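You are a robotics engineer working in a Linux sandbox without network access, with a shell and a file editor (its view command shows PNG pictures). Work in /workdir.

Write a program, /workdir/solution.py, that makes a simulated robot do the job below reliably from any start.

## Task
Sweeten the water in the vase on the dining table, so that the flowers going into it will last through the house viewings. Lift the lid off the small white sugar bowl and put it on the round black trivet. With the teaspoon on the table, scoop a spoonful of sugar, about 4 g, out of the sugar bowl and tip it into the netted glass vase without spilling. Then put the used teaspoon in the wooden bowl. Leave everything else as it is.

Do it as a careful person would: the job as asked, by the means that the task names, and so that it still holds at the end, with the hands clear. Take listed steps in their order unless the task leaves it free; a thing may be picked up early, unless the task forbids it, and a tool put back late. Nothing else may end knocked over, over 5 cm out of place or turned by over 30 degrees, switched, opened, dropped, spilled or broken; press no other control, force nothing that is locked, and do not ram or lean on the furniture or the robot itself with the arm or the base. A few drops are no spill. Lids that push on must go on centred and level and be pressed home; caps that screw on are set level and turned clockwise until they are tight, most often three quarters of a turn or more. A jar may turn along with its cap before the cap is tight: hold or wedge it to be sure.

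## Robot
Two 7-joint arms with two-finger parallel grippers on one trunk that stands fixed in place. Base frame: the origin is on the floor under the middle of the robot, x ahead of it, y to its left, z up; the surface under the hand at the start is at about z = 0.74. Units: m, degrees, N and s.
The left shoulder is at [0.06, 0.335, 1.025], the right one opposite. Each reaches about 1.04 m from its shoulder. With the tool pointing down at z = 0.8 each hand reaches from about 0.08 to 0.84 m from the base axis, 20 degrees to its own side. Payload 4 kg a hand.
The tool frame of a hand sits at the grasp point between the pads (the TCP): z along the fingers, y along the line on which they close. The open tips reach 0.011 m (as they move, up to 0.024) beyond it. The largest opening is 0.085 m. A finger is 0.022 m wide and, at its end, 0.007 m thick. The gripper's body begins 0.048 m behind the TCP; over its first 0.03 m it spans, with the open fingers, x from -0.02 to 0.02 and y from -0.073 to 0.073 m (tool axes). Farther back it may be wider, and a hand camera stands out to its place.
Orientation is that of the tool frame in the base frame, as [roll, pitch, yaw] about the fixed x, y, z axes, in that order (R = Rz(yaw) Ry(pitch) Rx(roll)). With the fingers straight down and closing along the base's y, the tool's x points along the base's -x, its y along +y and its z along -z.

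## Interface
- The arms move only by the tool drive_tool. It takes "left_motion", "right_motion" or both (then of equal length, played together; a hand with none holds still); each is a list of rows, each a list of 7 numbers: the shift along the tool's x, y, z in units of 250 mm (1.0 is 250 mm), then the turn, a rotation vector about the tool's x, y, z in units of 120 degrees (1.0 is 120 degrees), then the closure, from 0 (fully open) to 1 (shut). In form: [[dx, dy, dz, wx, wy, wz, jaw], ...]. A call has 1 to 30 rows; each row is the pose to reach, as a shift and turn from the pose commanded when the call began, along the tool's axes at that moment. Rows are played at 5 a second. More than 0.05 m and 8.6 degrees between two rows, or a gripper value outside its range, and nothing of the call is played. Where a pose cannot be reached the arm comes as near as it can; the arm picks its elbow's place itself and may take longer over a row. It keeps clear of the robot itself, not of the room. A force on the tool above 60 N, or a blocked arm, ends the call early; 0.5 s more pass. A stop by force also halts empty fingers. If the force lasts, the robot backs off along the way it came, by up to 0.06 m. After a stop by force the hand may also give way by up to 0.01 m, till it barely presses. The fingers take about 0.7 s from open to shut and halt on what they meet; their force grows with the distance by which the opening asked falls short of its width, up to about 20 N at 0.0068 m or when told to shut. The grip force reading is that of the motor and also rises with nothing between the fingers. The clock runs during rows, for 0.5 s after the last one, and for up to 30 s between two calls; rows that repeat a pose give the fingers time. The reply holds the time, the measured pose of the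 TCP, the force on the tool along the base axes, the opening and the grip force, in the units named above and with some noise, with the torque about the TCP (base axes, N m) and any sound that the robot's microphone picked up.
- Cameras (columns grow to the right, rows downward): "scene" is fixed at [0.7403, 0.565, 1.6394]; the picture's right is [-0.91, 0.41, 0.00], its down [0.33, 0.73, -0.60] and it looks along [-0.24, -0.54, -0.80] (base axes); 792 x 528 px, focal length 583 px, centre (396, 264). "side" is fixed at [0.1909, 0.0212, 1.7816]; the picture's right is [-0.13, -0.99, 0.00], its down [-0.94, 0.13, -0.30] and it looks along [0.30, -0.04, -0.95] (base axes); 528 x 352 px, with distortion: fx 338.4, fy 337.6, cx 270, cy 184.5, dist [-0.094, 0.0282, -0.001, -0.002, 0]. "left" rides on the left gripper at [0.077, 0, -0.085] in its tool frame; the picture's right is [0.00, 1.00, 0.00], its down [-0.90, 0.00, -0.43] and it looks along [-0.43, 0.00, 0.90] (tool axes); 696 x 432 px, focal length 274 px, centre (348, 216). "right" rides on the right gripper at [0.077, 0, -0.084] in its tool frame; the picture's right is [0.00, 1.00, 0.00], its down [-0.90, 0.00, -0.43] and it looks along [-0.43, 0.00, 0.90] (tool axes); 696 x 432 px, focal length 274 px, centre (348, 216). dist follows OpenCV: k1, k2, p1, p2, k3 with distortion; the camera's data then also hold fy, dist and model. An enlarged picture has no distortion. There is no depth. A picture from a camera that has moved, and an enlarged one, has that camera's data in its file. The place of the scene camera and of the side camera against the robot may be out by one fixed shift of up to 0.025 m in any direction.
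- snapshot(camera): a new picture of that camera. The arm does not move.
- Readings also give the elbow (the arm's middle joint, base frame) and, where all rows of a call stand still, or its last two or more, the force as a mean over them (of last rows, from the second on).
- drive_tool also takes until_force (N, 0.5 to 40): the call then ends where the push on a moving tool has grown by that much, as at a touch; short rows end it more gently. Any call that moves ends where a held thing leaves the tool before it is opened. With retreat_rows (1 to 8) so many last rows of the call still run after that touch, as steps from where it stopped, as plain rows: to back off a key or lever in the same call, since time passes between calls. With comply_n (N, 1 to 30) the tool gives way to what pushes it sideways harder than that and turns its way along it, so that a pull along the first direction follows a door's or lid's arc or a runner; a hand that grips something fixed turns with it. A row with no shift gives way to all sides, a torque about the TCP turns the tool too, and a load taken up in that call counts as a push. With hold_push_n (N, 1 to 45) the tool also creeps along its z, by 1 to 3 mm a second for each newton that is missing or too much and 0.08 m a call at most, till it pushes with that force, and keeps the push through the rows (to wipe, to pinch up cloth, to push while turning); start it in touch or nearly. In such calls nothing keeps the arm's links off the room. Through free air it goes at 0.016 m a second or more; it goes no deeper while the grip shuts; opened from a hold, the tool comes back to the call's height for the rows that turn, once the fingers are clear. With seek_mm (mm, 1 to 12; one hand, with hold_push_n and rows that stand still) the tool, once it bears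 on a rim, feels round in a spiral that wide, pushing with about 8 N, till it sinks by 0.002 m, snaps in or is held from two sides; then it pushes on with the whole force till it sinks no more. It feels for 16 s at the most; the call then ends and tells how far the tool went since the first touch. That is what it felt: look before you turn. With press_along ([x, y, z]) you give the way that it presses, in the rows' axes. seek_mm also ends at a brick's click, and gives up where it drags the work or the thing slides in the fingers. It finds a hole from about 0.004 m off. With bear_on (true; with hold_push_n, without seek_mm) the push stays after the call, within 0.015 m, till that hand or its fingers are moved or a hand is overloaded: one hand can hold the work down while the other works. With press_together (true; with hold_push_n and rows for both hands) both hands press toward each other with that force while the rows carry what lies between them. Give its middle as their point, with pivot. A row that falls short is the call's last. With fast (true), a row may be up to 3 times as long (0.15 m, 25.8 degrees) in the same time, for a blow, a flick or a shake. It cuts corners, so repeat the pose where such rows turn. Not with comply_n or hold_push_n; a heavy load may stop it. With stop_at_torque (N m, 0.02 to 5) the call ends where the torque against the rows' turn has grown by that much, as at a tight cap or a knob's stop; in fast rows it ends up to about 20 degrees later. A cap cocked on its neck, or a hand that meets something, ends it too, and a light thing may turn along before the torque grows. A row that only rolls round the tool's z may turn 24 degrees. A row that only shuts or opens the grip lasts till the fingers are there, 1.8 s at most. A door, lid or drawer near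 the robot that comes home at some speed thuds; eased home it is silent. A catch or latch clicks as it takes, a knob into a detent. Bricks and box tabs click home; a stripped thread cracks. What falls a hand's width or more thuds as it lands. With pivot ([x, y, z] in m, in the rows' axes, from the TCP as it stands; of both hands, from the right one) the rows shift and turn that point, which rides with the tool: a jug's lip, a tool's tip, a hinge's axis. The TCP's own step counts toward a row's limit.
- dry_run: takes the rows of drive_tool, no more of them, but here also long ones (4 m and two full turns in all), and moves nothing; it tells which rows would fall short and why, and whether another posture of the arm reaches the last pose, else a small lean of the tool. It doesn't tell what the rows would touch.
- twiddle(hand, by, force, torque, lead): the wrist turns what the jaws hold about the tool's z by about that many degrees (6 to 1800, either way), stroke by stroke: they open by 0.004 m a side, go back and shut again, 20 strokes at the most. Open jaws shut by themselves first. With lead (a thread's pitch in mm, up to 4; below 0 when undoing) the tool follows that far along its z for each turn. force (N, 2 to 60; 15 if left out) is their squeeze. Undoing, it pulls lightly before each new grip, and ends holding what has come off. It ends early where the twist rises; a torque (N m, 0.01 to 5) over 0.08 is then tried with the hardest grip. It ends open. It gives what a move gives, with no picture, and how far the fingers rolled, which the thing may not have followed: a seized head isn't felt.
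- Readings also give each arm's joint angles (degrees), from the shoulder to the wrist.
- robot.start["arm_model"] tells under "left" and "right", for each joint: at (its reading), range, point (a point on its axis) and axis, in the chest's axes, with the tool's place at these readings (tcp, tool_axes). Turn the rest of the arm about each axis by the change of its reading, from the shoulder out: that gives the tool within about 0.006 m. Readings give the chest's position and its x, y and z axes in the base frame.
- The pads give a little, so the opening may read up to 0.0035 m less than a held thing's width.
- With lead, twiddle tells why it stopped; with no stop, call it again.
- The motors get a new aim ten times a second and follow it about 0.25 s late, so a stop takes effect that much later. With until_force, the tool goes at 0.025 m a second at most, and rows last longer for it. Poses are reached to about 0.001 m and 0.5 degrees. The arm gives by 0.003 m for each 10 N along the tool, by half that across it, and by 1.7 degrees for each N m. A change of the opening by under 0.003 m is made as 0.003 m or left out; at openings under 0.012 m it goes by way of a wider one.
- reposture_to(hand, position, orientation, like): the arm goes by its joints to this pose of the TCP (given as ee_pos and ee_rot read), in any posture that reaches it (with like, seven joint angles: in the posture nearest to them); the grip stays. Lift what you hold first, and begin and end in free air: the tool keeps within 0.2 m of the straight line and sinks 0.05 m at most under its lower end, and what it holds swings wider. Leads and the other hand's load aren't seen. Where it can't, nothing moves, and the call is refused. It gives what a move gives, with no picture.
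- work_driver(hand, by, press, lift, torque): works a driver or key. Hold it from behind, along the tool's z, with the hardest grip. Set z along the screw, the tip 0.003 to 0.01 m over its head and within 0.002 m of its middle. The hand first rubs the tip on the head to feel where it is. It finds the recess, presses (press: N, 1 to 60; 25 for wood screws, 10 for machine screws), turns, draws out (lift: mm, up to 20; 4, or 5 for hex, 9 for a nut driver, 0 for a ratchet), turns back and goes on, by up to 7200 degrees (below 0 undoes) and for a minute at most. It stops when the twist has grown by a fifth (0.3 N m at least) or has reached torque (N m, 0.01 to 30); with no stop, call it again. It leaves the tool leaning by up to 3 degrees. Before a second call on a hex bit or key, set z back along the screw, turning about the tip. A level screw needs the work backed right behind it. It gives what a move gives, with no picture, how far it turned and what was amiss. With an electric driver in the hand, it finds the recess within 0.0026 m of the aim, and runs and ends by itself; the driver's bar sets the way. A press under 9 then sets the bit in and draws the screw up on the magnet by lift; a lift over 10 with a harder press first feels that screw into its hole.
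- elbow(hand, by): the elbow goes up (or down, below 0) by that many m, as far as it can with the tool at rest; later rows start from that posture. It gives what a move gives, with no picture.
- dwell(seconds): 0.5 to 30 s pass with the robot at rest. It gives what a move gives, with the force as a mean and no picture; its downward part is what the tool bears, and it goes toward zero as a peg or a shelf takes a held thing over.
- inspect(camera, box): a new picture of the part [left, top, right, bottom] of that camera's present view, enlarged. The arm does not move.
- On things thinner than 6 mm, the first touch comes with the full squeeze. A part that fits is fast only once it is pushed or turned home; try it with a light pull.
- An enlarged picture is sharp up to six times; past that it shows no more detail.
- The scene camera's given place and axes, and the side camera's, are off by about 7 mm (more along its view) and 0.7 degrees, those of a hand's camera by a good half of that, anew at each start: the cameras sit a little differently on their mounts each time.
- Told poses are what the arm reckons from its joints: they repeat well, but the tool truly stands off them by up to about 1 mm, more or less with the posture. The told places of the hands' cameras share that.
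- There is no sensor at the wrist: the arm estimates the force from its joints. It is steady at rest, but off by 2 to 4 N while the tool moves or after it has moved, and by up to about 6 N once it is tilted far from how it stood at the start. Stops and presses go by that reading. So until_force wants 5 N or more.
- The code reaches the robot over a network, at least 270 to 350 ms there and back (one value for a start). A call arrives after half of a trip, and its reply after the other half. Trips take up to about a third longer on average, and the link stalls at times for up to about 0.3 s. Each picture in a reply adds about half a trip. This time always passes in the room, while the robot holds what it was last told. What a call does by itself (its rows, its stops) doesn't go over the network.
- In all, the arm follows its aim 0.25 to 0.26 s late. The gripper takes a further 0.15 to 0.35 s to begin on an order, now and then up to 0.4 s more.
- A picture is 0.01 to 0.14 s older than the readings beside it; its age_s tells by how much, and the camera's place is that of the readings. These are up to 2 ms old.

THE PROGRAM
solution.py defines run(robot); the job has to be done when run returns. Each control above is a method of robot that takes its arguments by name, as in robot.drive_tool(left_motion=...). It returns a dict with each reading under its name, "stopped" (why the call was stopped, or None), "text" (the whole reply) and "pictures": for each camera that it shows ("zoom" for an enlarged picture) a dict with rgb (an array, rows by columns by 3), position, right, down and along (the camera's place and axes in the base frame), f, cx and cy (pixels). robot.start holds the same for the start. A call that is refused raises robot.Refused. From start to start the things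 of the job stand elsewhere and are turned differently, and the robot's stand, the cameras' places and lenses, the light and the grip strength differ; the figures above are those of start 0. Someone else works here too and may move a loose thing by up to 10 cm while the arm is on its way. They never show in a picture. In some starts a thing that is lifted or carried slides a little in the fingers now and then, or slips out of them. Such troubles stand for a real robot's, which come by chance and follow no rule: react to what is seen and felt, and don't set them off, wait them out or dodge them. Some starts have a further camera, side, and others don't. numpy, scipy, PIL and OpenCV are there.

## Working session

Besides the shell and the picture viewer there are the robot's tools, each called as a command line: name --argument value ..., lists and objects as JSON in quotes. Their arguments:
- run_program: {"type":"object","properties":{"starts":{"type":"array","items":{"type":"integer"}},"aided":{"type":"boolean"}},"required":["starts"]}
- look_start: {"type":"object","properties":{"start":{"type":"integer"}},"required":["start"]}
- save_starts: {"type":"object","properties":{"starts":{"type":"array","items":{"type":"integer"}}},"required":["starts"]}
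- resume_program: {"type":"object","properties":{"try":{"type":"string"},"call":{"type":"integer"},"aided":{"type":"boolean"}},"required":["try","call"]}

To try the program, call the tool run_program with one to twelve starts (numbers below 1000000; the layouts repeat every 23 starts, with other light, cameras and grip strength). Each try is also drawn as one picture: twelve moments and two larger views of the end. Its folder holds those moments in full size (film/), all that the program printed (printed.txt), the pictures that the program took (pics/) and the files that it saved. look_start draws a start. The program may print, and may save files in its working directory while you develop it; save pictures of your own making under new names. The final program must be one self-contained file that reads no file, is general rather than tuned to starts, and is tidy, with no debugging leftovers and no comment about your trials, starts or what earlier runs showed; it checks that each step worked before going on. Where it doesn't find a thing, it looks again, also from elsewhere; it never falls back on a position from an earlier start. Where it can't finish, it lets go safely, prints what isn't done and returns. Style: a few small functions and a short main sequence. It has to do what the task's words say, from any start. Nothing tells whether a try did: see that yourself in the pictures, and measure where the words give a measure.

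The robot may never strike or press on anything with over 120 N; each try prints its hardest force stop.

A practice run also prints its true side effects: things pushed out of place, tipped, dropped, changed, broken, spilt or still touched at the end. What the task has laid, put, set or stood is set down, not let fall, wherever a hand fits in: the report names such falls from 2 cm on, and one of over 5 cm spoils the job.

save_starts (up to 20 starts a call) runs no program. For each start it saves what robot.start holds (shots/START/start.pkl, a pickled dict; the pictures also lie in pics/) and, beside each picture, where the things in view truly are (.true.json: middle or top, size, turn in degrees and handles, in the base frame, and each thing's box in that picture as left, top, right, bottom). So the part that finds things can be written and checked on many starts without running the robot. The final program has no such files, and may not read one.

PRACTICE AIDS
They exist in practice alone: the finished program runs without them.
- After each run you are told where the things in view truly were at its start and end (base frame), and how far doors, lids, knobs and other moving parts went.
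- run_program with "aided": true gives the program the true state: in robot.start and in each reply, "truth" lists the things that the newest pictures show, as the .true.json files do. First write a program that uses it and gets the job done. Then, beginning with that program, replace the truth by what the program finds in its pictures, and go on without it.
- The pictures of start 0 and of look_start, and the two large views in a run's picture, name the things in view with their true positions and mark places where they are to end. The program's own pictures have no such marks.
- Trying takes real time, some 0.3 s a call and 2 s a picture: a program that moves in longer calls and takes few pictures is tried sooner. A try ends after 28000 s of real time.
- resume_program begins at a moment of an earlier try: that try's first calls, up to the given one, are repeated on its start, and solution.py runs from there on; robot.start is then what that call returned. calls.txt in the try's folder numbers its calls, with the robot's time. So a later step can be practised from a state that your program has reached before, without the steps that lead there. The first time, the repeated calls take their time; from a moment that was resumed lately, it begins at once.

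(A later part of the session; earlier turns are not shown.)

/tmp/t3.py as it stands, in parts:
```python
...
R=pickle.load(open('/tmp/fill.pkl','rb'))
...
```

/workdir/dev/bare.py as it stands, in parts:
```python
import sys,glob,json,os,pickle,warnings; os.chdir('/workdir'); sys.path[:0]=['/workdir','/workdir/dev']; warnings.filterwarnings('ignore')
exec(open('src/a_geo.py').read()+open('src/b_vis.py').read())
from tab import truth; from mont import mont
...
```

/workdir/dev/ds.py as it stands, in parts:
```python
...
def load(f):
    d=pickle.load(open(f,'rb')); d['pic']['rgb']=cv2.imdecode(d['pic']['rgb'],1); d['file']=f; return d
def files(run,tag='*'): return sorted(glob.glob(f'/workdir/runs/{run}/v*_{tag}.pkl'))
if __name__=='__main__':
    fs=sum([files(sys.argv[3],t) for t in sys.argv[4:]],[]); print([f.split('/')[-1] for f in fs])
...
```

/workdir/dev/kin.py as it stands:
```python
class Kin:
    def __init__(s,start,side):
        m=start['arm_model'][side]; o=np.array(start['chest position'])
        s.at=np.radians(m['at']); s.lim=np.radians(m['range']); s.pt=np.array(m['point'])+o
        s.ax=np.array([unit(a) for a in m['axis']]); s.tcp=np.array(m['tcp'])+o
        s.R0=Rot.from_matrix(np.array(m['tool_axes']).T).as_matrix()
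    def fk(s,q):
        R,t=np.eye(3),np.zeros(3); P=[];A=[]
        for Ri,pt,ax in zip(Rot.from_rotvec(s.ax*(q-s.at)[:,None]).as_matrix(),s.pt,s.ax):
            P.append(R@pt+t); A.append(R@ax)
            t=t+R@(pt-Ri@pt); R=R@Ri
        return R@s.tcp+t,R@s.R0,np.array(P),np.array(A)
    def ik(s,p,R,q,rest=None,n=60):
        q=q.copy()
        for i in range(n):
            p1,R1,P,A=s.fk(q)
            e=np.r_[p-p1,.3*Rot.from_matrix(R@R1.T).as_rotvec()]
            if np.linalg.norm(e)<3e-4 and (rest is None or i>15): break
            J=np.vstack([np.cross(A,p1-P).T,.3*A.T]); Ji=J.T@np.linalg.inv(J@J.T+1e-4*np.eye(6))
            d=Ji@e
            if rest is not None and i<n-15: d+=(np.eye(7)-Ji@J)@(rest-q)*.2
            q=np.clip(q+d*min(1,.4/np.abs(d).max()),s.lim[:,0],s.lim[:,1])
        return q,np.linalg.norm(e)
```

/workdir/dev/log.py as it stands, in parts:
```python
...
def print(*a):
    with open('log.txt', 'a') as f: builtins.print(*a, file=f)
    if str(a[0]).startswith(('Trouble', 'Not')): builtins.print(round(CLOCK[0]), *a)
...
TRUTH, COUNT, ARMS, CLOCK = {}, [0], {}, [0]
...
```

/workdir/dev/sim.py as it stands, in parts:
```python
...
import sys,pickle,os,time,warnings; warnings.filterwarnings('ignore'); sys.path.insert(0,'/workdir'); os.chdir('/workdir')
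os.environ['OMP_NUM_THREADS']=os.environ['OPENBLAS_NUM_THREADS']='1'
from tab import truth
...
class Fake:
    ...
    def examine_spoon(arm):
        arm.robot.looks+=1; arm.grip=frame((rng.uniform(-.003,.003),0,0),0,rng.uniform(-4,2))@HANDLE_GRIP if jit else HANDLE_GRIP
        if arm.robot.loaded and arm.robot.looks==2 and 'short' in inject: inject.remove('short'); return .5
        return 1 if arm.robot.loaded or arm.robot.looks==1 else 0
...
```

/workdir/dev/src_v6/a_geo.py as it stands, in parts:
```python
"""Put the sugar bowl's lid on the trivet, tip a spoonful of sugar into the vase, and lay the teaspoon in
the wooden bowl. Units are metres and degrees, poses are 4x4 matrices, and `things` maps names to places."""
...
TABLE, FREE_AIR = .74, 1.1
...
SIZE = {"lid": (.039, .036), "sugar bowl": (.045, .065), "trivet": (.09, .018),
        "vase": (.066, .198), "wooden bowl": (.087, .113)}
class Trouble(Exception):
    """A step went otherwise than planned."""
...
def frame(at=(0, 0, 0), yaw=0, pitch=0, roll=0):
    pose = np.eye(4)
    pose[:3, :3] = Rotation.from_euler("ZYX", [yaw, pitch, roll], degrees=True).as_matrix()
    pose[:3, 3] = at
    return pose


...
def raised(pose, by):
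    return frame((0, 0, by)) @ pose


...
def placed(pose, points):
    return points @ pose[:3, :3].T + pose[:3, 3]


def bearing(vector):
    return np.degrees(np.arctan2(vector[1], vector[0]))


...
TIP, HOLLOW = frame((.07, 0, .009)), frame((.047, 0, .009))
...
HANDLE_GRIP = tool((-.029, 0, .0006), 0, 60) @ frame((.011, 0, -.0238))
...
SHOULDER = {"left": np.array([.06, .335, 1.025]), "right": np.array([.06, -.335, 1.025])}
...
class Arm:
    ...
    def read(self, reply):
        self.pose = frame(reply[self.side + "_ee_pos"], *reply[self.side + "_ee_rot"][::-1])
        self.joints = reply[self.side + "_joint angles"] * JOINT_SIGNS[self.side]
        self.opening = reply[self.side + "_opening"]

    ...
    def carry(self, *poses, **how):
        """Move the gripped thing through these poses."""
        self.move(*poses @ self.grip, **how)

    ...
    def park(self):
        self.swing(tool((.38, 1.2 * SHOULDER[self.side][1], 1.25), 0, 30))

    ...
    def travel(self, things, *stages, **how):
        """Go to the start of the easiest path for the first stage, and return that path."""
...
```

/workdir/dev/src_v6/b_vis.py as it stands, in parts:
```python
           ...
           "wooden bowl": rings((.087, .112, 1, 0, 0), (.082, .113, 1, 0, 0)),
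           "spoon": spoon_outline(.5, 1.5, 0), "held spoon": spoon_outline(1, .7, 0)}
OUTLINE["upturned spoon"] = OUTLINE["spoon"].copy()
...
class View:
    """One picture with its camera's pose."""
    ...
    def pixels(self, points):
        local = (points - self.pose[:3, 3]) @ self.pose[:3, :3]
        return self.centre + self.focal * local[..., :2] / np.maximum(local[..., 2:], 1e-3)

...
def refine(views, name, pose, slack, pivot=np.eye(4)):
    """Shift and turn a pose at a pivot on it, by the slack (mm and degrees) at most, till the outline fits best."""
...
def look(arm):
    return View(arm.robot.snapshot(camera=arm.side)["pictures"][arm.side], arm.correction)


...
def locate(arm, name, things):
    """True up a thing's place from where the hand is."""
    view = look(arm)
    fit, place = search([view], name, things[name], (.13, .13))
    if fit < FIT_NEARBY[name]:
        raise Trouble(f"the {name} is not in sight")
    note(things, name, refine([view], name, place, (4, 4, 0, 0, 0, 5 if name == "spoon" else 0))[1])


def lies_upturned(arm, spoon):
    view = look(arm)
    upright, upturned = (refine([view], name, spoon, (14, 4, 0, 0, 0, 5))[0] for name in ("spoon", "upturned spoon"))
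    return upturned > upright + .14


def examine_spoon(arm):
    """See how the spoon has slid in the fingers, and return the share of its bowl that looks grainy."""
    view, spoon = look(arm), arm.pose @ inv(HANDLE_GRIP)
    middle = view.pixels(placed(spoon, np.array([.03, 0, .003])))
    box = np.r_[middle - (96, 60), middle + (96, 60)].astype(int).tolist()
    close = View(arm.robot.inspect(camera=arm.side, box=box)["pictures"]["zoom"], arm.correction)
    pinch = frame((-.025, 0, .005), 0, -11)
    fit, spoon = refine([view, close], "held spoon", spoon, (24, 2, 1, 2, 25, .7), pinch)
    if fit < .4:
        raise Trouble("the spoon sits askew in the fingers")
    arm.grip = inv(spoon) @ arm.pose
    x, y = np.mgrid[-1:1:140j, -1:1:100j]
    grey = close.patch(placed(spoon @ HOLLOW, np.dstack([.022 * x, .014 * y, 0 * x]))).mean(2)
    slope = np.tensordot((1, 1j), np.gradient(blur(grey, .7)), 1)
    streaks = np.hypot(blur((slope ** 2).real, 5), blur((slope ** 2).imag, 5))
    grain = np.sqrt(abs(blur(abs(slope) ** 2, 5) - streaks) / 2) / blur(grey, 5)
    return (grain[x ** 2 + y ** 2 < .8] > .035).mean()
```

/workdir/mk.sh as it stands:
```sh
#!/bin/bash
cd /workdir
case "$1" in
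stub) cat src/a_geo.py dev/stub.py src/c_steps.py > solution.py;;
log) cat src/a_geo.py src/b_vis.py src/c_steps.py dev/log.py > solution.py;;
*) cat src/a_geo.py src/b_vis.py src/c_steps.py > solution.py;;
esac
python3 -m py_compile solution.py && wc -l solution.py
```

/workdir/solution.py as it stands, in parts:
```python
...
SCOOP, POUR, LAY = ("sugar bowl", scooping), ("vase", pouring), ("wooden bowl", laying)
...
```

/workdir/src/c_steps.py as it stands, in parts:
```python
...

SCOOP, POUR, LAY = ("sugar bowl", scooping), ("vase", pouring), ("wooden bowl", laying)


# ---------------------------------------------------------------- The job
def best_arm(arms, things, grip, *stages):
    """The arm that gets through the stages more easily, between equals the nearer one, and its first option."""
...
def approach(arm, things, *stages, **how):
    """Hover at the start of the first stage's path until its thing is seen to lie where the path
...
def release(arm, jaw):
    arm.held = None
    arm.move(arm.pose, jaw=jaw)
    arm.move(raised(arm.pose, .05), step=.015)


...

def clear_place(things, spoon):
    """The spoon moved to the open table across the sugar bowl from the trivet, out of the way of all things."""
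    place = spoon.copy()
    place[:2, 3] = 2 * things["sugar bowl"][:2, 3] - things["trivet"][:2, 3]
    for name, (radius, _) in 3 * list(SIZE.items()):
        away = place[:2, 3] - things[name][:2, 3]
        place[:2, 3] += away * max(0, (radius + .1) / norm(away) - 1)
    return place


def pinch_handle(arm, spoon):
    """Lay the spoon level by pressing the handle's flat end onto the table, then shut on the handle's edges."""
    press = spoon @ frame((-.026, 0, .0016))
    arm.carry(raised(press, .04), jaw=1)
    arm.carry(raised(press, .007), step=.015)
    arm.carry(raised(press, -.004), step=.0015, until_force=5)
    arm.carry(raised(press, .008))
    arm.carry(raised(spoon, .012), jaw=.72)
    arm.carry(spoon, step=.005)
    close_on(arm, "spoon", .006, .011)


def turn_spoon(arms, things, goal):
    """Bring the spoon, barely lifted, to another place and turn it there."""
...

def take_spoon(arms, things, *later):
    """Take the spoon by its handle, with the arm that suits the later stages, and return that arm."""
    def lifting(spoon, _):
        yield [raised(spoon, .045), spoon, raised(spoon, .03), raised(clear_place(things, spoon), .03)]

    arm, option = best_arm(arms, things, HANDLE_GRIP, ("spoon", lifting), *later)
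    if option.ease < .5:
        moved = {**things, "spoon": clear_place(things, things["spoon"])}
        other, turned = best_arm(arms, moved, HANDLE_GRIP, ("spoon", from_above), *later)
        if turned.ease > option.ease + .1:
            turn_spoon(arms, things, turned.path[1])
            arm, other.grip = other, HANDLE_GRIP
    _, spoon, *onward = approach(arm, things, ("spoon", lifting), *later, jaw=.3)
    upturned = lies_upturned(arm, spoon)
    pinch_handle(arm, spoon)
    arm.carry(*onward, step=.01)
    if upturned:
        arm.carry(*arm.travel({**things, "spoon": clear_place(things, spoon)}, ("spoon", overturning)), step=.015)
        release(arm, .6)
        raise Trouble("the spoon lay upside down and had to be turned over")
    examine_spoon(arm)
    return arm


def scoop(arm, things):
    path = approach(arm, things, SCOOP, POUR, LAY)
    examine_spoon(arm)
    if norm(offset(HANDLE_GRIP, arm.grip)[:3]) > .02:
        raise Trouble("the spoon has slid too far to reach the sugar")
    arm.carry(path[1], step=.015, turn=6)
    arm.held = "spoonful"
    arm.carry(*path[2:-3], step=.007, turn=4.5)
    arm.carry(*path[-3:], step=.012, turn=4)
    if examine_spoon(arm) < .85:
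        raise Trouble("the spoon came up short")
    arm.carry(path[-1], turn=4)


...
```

```bash
cd /workdir && python3 - <<'E'
s=open('src/c_steps.py').read()
old=s[s.index('def clear_place'):s.index('def pinch_handle')]
new='''def clear_place(things, spoon):
    """The spoon moved across the sugar bowl from the trivet, within reach and out of the way of all things."""
    bowl = things["sugar bowl"][:2, 3]
    at = 2 * bowl - things["trivet"][:2, 3]
    bounds = [(SHOULDER["left" if at[1] > 0 else "right"][:2], 0, .66), (bowl, 0, .28)]
    bounds += [(things[name][:2, 3], radius + .1, np.inf) for name, (radius, _) in SIZE.items()]
    for centre, least, most in 3 * bounds:
        at = centre + (at - centre) * np.clip(norm(at - centre), least, most) / norm(at - centre)
    return frame((*at, TABLE), bearing(spoon[:3, 0]))


'''
open('src/c_steps.py','w').write(s.replace(old,new))
E
timeout 200 python3 dev/sim.py; timeout 370 python3 dev/sim.py -j .04 -n 2
```

```text
n 23 troubled 0 margin pct [11.  20.2 25. ] elbow [1.13 1.14 1.17] ease [0.4  0.55 0.73] parks 5.35
6/0 {'err': 30, 'cpu': 9.8, 'ease': (-0.74, 'sugar bowl'), 'm': (0, 4, 'scoop<sweeten'), 'e': (0.96, 'scoop<sweeten')} [] 0 
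10/0 {'cpu': 7.0, 'ease': (-0.1, 'sugar bowl'), 'm': (2, 5, 'pour<sweeten'), 'e': (1.08, 'scoop<sweeten'), 'err': 0} [] 0 
11/0 {'cpu': 8.3, 'ease': (0.7, 'sugar bowl'), 'm': (5, 7, 'pour<sweeten'), 'e': (1.17, 'pinch_handle<take_spoon<sweeten'), 'err': 0} [] 0 
21/0 {'err': 0, 'cpu': 7.9, 'ease': (0.4, 'spoon'), 'm': (0, 4, 'pinch_handle<turn_spoon<take_spoon'), 'e': (1.08, 'pinch_handle<turn_spoon<take_spoon')} [] 0 
14/1 {'cpu': 9.4, 'ease': (-0.21, 'vase'), 'm': (2, 5, 'pour<sweeten'), 'e': (1.15, 'pour<sweeten'), 'err': 0} [] 0 
17/1 {'err': 0, 'cpu': 7.4, 'ease': (-0.03, 'sugar bowl'), 'm': (12, 6, 'travel<approach<pour'), 'e': (1.03, 'scoop<sweeten')} [] 0 
n 46 troubled 0 margin pct [ 0.   6.5 23.5] elbow [0.96 1.1  1.16] ease [-0.74  0.23  0.7 ] parks 5.39
```

```bash
cd /workdir && SRC=dev/src_v6 timeout 370 python3 dev/sim.py -j .04 -s 1;  timeout 300 python3 dev/sim.py -i up,short
```

```text
13/1 {'cpu': 14.8, 'ease': (0.15, 'spoon'), 'm': (10, 1, 'pour<sweeten'), 'e': (1.04, 'scoop<sweeten'), 'err': 0} [] 0 
17/1 {'err': 0, 'cpu': 6.3, 'ease': (0.08, 'sugar bowl'), 'm': (13, 6, 'travel<approach<pour'), 'e': (1.03, 'scoop<sweeten')} [] 0 
n 23 troubled 0 margin pct [ 9.  13.4 23. ] elbow [1.03 1.15 1.17] ease [0.08 0.25 0.68] parks 5.52
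0/0 {'err': 0, 'cpu': 25.8, 'ease': (-57.07, 'spoon'), 'm': (11, 4, 'pinch_handle<turn_spoon<take_spoon'), 'e': (1.13, 'pinch_handle<take_spoon<sweeten')} ['Trouble: out of reach: spoon'] 1 Trouble:
4/0 {'cpu': 9.7, 'ease': (0.32, 'spoon'), 'm': (18, 6, 'release<take_spoon<sweeten'), 'e': (1.03, 'take_spoon<sweeten'), 'err': 0} [] 0 
5/0 {'cpu': 16.2, 'ease': (0.36, 'spoon'), 'm': (18, 6, 'travel<take_spoon<sweeten'), 'e': (1.04, 'take_spoon<sweeten'), 'err': 0} [] 0 
6/0 {'err': 0, 'cpu': 17.1, 'ease': (-52.85, 'spoon'), 'm': (20, 4, 'scoop<sweeten'), 'e': (1.14, 'close_on<pinch_handle<take_spoon')} ['Trouble: out of reach: spoon'] 1 Trouble:
8/0 {'cpu': 8.8, 'ease': (-0.47, 'spoon'), 'm': (0, 5, 'take_spoon<sweeten'), 'e': (1.02, 'release<take_spoon<sweeten'), 'err': 0} [] 0 
10/0 {'cpu': 17.8, 'ease': (-0.5, 'spoon'), 'm': (0, 5, 'take_spoon<sweeten'), 'e': (1.03, 'take_spoon<sweeten'), 'err': 0} [] 0 
11/0 {'cpu': 13.3, 'ease': (0.32, 'spoon'), 'm': (18, 6, 'release<take_spoon<sweeten'), 'e': (1.03, 'take_spoon<sweeten'), 'err': 0} [] 0 
12/0 {'cpu': 10.9, 'ease': (-39.12, 'spoon'), 'm': (27, 4, 'travel<approach<let_go'), 'e': (1.14, 'close_on<pinch_handle<take_spoon'), 'err': 0} ['Trouble: out of reach: spoon'] 1 Trouble:
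13/0 {'cpu': 19.6, 'ease': (0.32, 'spoon'), 'm': (18, 6, 'release<take_spoon<sweeten'), 'e': (1.03, 'take_spoon<sweeten'), 'err': 0} [] 0 
14/0 {'cpu': 7.8, 'ease': (-65.19, 'spoon'), 'm': (22, 4, 'scoop<sweeten'), 'e': (1.15, 'travel<approach<scoop'), 'err': 0} ['Trouble: out of reach: spoon'] 1 Trouble:
17/0 {'err': 0, 'cpu': 10.8, 'ease': (-41.17, 'spoon'), 'm': (26, 7, 'pinch_handle<take_spoon<sweeten'), 'e': (1.16, 'close_on<pinch_handle<take_spoon')} ['Trouble: out of reach: spoon'] 1 Trouble:
18/0 {'err': 0, 'cpu': 8.7, 'ease': (-0.5, 'spoon'), 'm': (0, 5, 'take_spoon<sweeten'), 'e': (1.03, 'take_spoon<sweeten')} [] 0 
21/0 {'err': 0, 'cpu': 12.0, 'ease': (0.37, 'spoon'), 'm': (20, 6, 'release<take_spoon<sweeten'), 'e': (1.04, 'release<take_spoon<sweeten')} [] 0 
n 23 troubled 5 margin pct [ 0.  2. 20.] elbow [1.02 1.03 1.06] ease [-65.19 -50.51   0.32] parks 10.13
```

```bash
cd /workdir && python3 - <<'E'
s=open('src/c_steps.py').read()
old=s[s.index('def clear_place'):s.index('def pinch_handle')]
new='''def clear_place(things):
    """A place for the spoon across the sugar bowl from the trivet, within reach and out of the way of all things."""
    bowl = things["sugar bowl"][:2, 3]
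    at = 2 * bowl - things["trivet"][:2, 3]
    bounds = [(SHOULDER["left" if at[1] > 0 else "right"][:2], 0, .66), (bowl, 0, .28)]
    bounds += [(things[name][:2, 3], radius + .1, np.inf) for name, (radius, _) in SIZE.items()]
    for centre, least, most in 3 * bounds:
        at = centre + (at - centre) * np.clip(norm(at - centre), least, most) / norm(at - centre)
    return frame((*at, TABLE))


'''
s=s.replace(old,new)
old=s[s.index('def take_spoon'):s.index('def scoop(')]
new='''def reach_for_spoon(arms, things, *later):
    """Hover at the spoon with the arm that suits the later stages, after turning the spoon if that helps.
    Return the arm, the spoon's pose and its way low over the table to the clear place."""
    def lifting(spoon, _):
        clear = frame(things["clear place"][:3, 3], bearing(spoon[:3, 0]))
        yield [raised(spoon, .045), spoon, raised(spoon, .03), raised(clear, .03)]

    things["clear place"] = clear_place(things)
    arm, option = best_arm(arms, things, HANDLE_GRIP, ("spoon", lifting), *later)
    if option.ease < .5:
        other, turned = best_arm(arms, things, HANDLE_GRIP, ("clear place", from_above), *later)
        if turned.ease > option.ease + .1:
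            turn_spoon(arms, things, turned.path[1])
            arm, other.grip = other, HANDLE_GRIP
    _, spoon, *onward = approach(arm, things, ("spoon", lifting), *later, jaw=.3)
    return arm, spoon, onward


def take_spoon(arms, things, *later):
    """Take the spoon by its handle, and return the arm that holds it."""
    arm, spoon, onward = reach_for_spoon(arms, things, *later)
    upturned = lies_upturned(arm, spoon)
    if upturned:
        arm.park()
        arm, spoon, onward = reach_for_spoon(arms, things, OVERTURN)
    pinch_handle(arm, spoon)
    arm.carry(*onward, step=.01)
    if upturned:
        arm.carry(*arm.travel(things, OVERTURN), step=.015)
        release(arm, .6)
        raise Trouble("the spoon lay upside down and had to be turned over")
    examine_spoon(arm)
    return arm


'''
s=s.replace(old,new)
s=s.replace('''SCOOP, POUR, LAY = ("sugar bowl", scooping), ("vase", pouring), ("wooden bowl", laying)
''','''SCOOP, POUR, LAY = ("sugar bowl", scooping), ("vase", pouring), ("wooden bowl", laying)
OVERTURN = ("clear place", overturning)
''')
open('src/c_steps.py','w').write(s)
E
timeout 200 python3 dev/sim.py;  timeout 370 python3 dev/sim.py -i up,short
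```

```text
n 23 troubled 0 margin pct [11.  20.2 25. ] elbow [1.13 1.14 1.17] ease [0.4  0.55 0.73] parks 5.35
0/0 {'err': 0, 'cpu': 29.5, 'ease': (-0.18, 'spoon'), 'm': (0, 7, 'pinch_handle<take_spoon<sweeten'), 'e': (1.04, 'release<take_spoon<sweeten')} [] 0 
4/0 {'cpu': 11.9, 'ease': (0.28, 'clear place'), 'm': (13, 6, 'release<take_spoon<sweeten'), 'e': (1.02, 'take_spoon<sweeten'), 'err': 0} [] 0 
6/0 {'err': 0, 'cpu': 23.5, 'ease': (-0.74, 'clear place'), 'm': (5, 4, 'travel<take_spoon<sweeten'), 'e': (1.02, 'take_spoon<sweeten')} [] 0 
11/0 {'cpu': 16.3, 'ease': (0.28, 'clear place'), 'm': (13, 6, 'release<take_spoon<sweeten'), 'e': (1.02, 'take_spoon<sweeten'), 'err': 0} [] 0 
13/0 {'cpu': 24.1, 'ease': (0.28, 'clear place'), 'm': (13, 6, 'release<take_spoon<sweeten'), 'e': (1.02, 'take_spoon<sweeten'), 'err': 0} [] 0 
n 23 troubled 0 margin pct [ 0. 13. 17.] elbow [1.02 1.02 1.08] ease [-0.74  0.27  0.45] parks 11.65
```

```bash
cd /workdir && cat > dev/slack.py <<'E'
import sys,os; os.chdir('/workdir'); sys.path.insert(0,'dev'); os.environ['OMP_NUM_THREADS']='1'
exec(open('src/a_geo.py').read()+open('src/b_vis.py').read())
from ds import load,files
import multiprocessing as mp
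G=frame((-.025,0,.005),0,-11)
def job(f):
    z=load(f); n=int(f.split('/')[-1][1:4]); w=load(f.replace(f'v{n:03d}_grip',f'v{n-1:03d}_held')); t=z['truth'].get('teaspoon')
    views=[View(w['pic'],w['corr']),View(z['pic'],z['corr'])]; S=z['pose']@inv(HANDLE_GRIP); out=[]
    for sl in ((24,2,1,2,25,.7),(30,2,1,2,30,.7)):
        fit,sp=refine(views,'held spoon',S,sl,G); out+=[fit,*(sp[:3,:3].T@(placed(sp,np.array([0,0,.007]))-t['centre'])*1000),*(sp@TIP)[:3,3]*1000]
    return out
if __name__=='__main__':
    with mp.Pool(2) as p: R=np.array(p.map(job,files('04[45]_*','grip')))
    np.set_printoptions(precision=2,suppress=True); print(len(R))
    for k in (0,7): print('fit',np.percentile(R[:,k],[0,10,50]),'err rms',np.sqrt((R[:,k+1:k+4]**2).mean(0)),'max',abs(R[:,k+1:k+4]).max(0))
    print('tip diff',np.percentile(norm(R[:,4:7]-R[:,11:14],axis=1),[50,90,100]))
E
timeout 500 python3 dev/slack.py
```

```text
98
fit [0.64 0.76 0.87] err rms [1.   1.07 0.79] max [2.63 3.61 2.22]
fit [0.64 0.76 0.87] err rms [1.   1.06 0.8 ] max [2.66 3.59 2.1 ]
tip diff [0.05 0.15 0.47]
```

```bash
cd /workdir && python3 - <<'E'
s=open('src/b_vis.py').read()
old=s[s.index('    view, spoon = look(arm), arm.pose @ inv(HANDLE_GRIP)'):s.index('    if fit < .4:')]
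new='''    view = look(arm)
    middle = view.pixels(placed(arm.pose @ inv(arm.grip), np.array([.03, 0, .003])))
    box = np.r_[middle - (96, 60), middle + (96, 60)].astype(int).tolist()
    close = View(arm.robot.inspect(camera=arm.side, box=box)["pictures"]["zoom"], arm.correction)
    pinch = frame((-.025, 0, .005), 0, -11)
    fit, spoon = refine([view, close], "held spoon", arm.pose @ inv(HANDLE_GRIP), (30, 2, 1, 2, 30, .7), pinch)
'''
open('src/b_vis.py','w').write(s.replace(old,new))
E
cat > dev/inject_up.py <<'E'

_lu, _first = lies_upturned, [1]
def lies_upturned(arm, spoon):
    r = _lu(arm, spoon); builtins.print("  upturned?", r, "tilt", TRUTH.get("teaspoon", {}).get("tilt"))
    return bool(_first and _first.pop()) or r
def move_lid(arms, things): pass
def sweeten(arms, things): pass
def put_away(arms, things): take_spoon(arms, things, SCOOP, POUR, LAY)
E
./mk.sh log && cat dev/inject_up.py >> solution.py
```

```text
857 solution.py
```

run_program --starts '[23,29,27,43,35,41]' --aided true

```text
start 23: the program ran to its end; ended at 449 s after 155 calls; force stops 0; side effects: tea spoon is still touched; picture: runs/053_start23/film.png
truly, at the start (base frame, m): sugar bowl lid middle [0.68, 0.0, 0.816], turned -90.0 degrees; trivet middle [0.67, 0.27, 0.749], turned -90.0 degrees; teaspoon middle [0.401, -0.253, 0.747], turned 1.0 degrees; sugar bowl middle [0.68, 0.0, 0.772], turned -90.0 degrees; netted glass vase middle [0.819, -0.003, 0.839], turned -174.0 degrees; wooden bowl middle [0.398, 0.125, 0.798], turned 171.0 degrees; checked place mat middle [0.411, 0.084, 0.741], its own corners [[0.263, 0.311, 0.742], [0.264, -0.131, 0.742], [0.556, -0.138, 0.742], [0.555, 0.304, 0.742]], 100% lying open
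truly, at the end (base frame, m): sugar bowl lid middle [0.68, 0.0, 0.816], turned -90.0 degrees; trivet middle [0.67, 0.27, 0.749], turned -90.0 degrees; teaspoon middle [0.694, -0.268, 0.778], turned 66.0 degrees; sugar bowl middle [0.68, 0.0, 0.772], turned -90.0 degrees; netted glass vase middle [0.819, -0.003, 0.839], turned -174.0 degrees; wooden bowl middle [0.398, 0.125, 0.798], turned 171.0 degrees; checked place mat middle [1.026, -0.285, 0.741], its own corners [[0.799, -0.434, 0.742], [1.241, -0.432, 0.742], [1.248, -0.14, 0.742], [0.806, -0.142, 0.743]], 100% lying open
  upturned? False tilt 0
161 Trouble: the spoon lay upside down and had to be turned over
  upturned? True tilt 176
319 Trouble: the spoon lay upside down and had to be turned over
  upturned? False tilt 0

start 29: the program ran to its end; ended at 546 s after 186 calls; force stops 0; side effects: tea spoon is still touched; picture: runs/053_start29/film.png
truly, at the start (base frame, m): sugar bowl lid middle [0.73, 0.05, 0.816], turned -90.0 degrees; trivet middle [0.72, 0.32, 0.749], turned -90.0 degrees; teaspoon middle [0.472, -0.302, 0.747], turned -64.0 degrees; sugar bowl middle [0.73, 0.05, 0.772], turned -90.0 degrees; netted glass vase middle [0.896, 0.054, 0.839], turned -44.0 degrees; wooden bowl middle [0.441, -0.064, 0.798], turned -47.0 degrees; checked place mat middle [0.461, 0.134, 0.741], its own corners [[0.313, 0.361, 0.742], [0.314, -0.081, 0.742], [0.606, -0.088, 0.742], [0.605, 0.354, 0.742]], 100% lying open
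truly, at the end (base frame, m): sugar bowl lid middle [0.73, 0.05, 0.816], turned -90.0 degrees; trivet middle [0.72, 0.32, 0.749], turned -90.0 degrees; teaspoon middle [0.71, -0.227, 0.777], turned -3.0 degrees; sugar bowl middle [0.73, 0.05, 0.772], turned -90.0 degrees; netted glass vase middle [0.896, 0.054, 0.839], turned -44.0 degrees; wooden bowl middle [0.441, -0.064, 0.798], turned -47.0 degrees; checked place mat middle [1.076, -0.235, 0.741], its own corners [[0.849, -0.384, 0.742], [1.291, -0.382, 0.742], [1.298, -0.09, 0.742], [0.856, -0.092, 0.743]], 100% lying open; checked place mat middle [0.461, 0.134, 0.741], its own corners [[0.313, 0.361, 0.742], [0.314, -0.081, 0.742], [0.606, -0.088, 0.742], [0.605, 0.354, 0.742]], 100% lying open
  upturned? False tilt 0
215 Trouble: the spoon lay upside down and had to be turned over
  upturned? True tilt 176
412 Trouble: the spoon lay upside down and had to be turned over
  upturned? False tilt 5

start 27: the program ran to its end; ended at 245 s after 83 calls; force stops 0; side effects: tea spoon is still touched; picture: runs/053_start27/film.png
truly, at the start (base frame, m): sugar bowl lid middle [0.63, -0.25, 0.816], turned -90.0 degrees; trivet middle [0.62, 0.02, 0.749], turned -90.0 degrees; teaspoon middle [0.658, -0.596, 0.747], turned 122.0 degrees; sugar bowl middle [0.63, -0.25, 0.772], turned -90.0 degrees; netted glass vase middle [1.034, -0.275, 0.839], turned 45.0 degrees; wooden bowl middle [0.336, -0.16, 0.798], turned -113.0 degrees; salt shaker middle [0.45, 0.2, 0.784], turned -90.0 degrees
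truly, at the end (base frame, m): sugar bowl lid middle [0.63, -0.25, 0.816], turned -90.0 degrees; trivet middle [0.62, 0.02, 0.749], turned -90.0 degrees; teaspoon middle [0.645, -0.52, 0.776], turned 63.0 degrees; sugar bowl middle [0.63, -0.25, 0.772], turned -90.0 degrees; netted glass vase middle [1.034, -0.275, 0.839], turned 45.0 degrees; wooden bowl middle [0.336, -0.16, 0.798], turned -113.0 degrees; checked place mat middle [0.976, -0.535, 0.741], its own corners [[0.749, -0.684, 0.742], [1.191, -0.682, 0.742], [1.198, -0.39, 0.742], [0.756, -0.392, 0.743]], 100% lying open
  upturned? False tilt 5
153 Trouble: the spoon slipped out
  upturned? False tilt 18

start 43: the program ran to its end; ended at 488 s after 159 calls; force stops 0; side effects: tea spoon is still touched; picture: runs/053_start43/film.png
truly, at the start (base frame, m): sugar bowl lid middle [0.63, 0.45, 0.816], turned -90.0 degrees; trivet middle [0.62, 0.72, 0.749], turned -90.0 degrees; teaspoon middle [0.629, 0.104, 0.747], turned 32.0 degrees; sugar bowl middle [0.63, 0.45, 0.772], turned -90.0 degrees; netted glass vase middle [1.023, 0.444, 0.839], turned 125.0 degrees; wooden bowl middle [0.397, 0.32, 0.799], turned -133.0 degrees; checked place mat middle [0.362, 0.534, 0.741], its own corners [[0.213, 0.761, 0.742], [0.214, 0.319, 0.742], [0.506, 0.312, 0.742], [0.505, 0.754, 0.742]], 100% lying open
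truly, at the end (base frame, m): sugar bowl lid middle [0.63, 0.45, 0.816], turned -90.0 degrees; trivet middle [0.62, 0.72, 0.749], turned -90.0 degrees; teaspoon middle [0.64, 0.178, 0.776], turned 41.0 degrees; sugar bowl middle [0.63, 0.45, 0.772], turned -90.0 degrees; netted glass vase middle [1.023, 0.444, 0.839], turned 125.0 degrees; wooden bowl middle [0.397, 0.32, 0.799], turned -133.0 degrees; checked place mat middle [0.976, 0.165, 0.741], its own corners [[0.749, 0.016, 0.742], [1.191, 0.018, 0.742], [1.198, 0.31, 0.742], [0.756, 0.308, 0.743]], 100% lying open
  upturned? False tilt 3
181 Trouble: the spoon lay upside down and had to be turned over
  upturned? True tilt 176
352 Trouble: the spoon lay upside down and had to be turned over
  upturned? False tilt 5

start 35: the program ran to its end; ended at 518 s after 185 calls; force stops 0; side effects: tea spoon is still touched; picture: runs/053_start35/film.png
truly, at the start (base frame, m): sugar bowl lid middle [0.63, 0.0, 0.816], turned -90.0 degrees; trivet middle [0.62, 0.27, 0.749], turned -90.0 degrees; teaspoon middle [0.566, -0.329, 0.747], turned -51.0 degrees; sugar bowl middle [0.63, 0.0, 0.772], turned -90.0 degrees; netted glass vase middle [0.897, -0.005, 0.839], turned -48.0 degrees; wooden bowl middle [0.398, -0.082, 0.798], turned -159.0 degrees; checked place mat middle [0.361, 0.084, 0.741], its own corners [[0.213, 0.311, 0.742], [0.214, -0.131, 0.742], [0.506, -0.138, 0.742], [0.505, 0.304, 0.742]], 100% lying open; salt shaker middle [0.45, 0.45, 0.784], turned -90.0 degrees
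truly, at the end (base frame, m): sugar bowl lid middle [0.63, 0.0, 0.816], turned -90.0 degrees; trivet middle [0.62, 0.27, 0.749], turned -90.0 degrees; teaspoon middle [0.643, -0.27, 0.776], turned -4.0 degrees; sugar bowl middle [0.63, 0.0, 0.772], turned -90.0 degrees; netted glass vase middle [0.897, -0.005, 0.839], turned -48.0 degrees; wooden bowl middle [0.398, -0.082, 0.798], turned -159.0 degrees; checked place mat middle [0.976, -0.285, 0.741], its own corners [[0.749, -0.434, 0.742], [1.191, -0.432, 0.742], [1.198, -0.14, 0.742], [0.756, -0.142, 0.743]], 100% lying open; checked place mat middle [0.361, 0.084, 0.741], its own corners [[0.213, 0.311, 0.742], [0.214, -0.131, 0.742], [0.506, -0.138, 0.742], [0.505, 0.304, 0.742]], 100% lying open
  upturned? False tilt 0
195 Trouble: the spoon lay upside down and had to be turned over
  upturned? True tilt 176
385 Trouble: the spoon lay upside down and had to be turned over
  upturned? False tilt 5

start 41: the program ran to its end; ended at 440 s after 155 calls; force stops 0; side effects: tea spoon is still touched; picture: runs/053_start41/film.png
truly, at the start (base frame, m): sugar bowl lid middle [0.63, -0.05, 0.816], turned -90.0 degrees; trivet middle [0.62, 0.22, 0.749], turned -90.0 degrees; teaspoon middle [0.61, -0.235, 0.747], turned -40.0 degrees; sugar bowl middle [0.63, -0.05, 0.772], turned -90.0 degrees; netted glass vase middle [0.983, -0.054, 0.839], turned -102.0 degrees; wooden bowl middle [0.292, -0.083, 0.798], turned -5.0 degrees; checked place mat middle [0.361, 0.034, 0.741], its own corners [[0.212, 0.261, 0.742], [0.214, -0.181, 0.742], [0.506, -0.188, 0.742], [0.505, 0.254, 0.742]], 100% lying open; salt shaker middle [0.45, 0.4, 0.784], turned -90.0 degrees
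truly, at the end (base frame, m): sugar bowl lid middle [0.63, -0.05, 0.816], turned -90.0 degrees; trivet middle [0.62, 0.22, 0.749], turned -90.0 degrees; teaspoon middle [0.64, -0.325, 0.776], turned 72.0 degrees; sugar bowl middle [0.63, -0.05, 0.772], turned -90.0 degrees; netted glass vase middle [0.983, -0.054, 0.839], turned -102.0 degrees; wooden bowl middle [0.292, -0.083, 0.798], turned -5.0 degrees; checked place mat middle [0.976, -0.335, 0.741], its own corners [[0.749, -0.484, 0.742], [1.191, -0.482, 0.742], [1.198, -0.19, 0.742], [0.756, -0.191, 0.743]], 100% lying open
  upturned? False tilt 0
171 Trouble: the spoon lay upside down and had to be turned over
  upturned? True tilt 176
315 Trouble: the spoon lay upside down and had to be turned over
  upturned? False tilt 5
```

```bash
cd /workdir && ./mk.sh && awk 'length > 120 {print FILENAME": "FNR": "length}' solution.py; python3 -m pyflakes solution.py 2>&1 | head; rm -rf dev/src_v7 && cp -r src dev/src_v7; grep -nE "open\(|pickle|truth|import os|start [0-9]" solution.py
```

```text
785 solution.py
python3.13: No module named pyflakes
```

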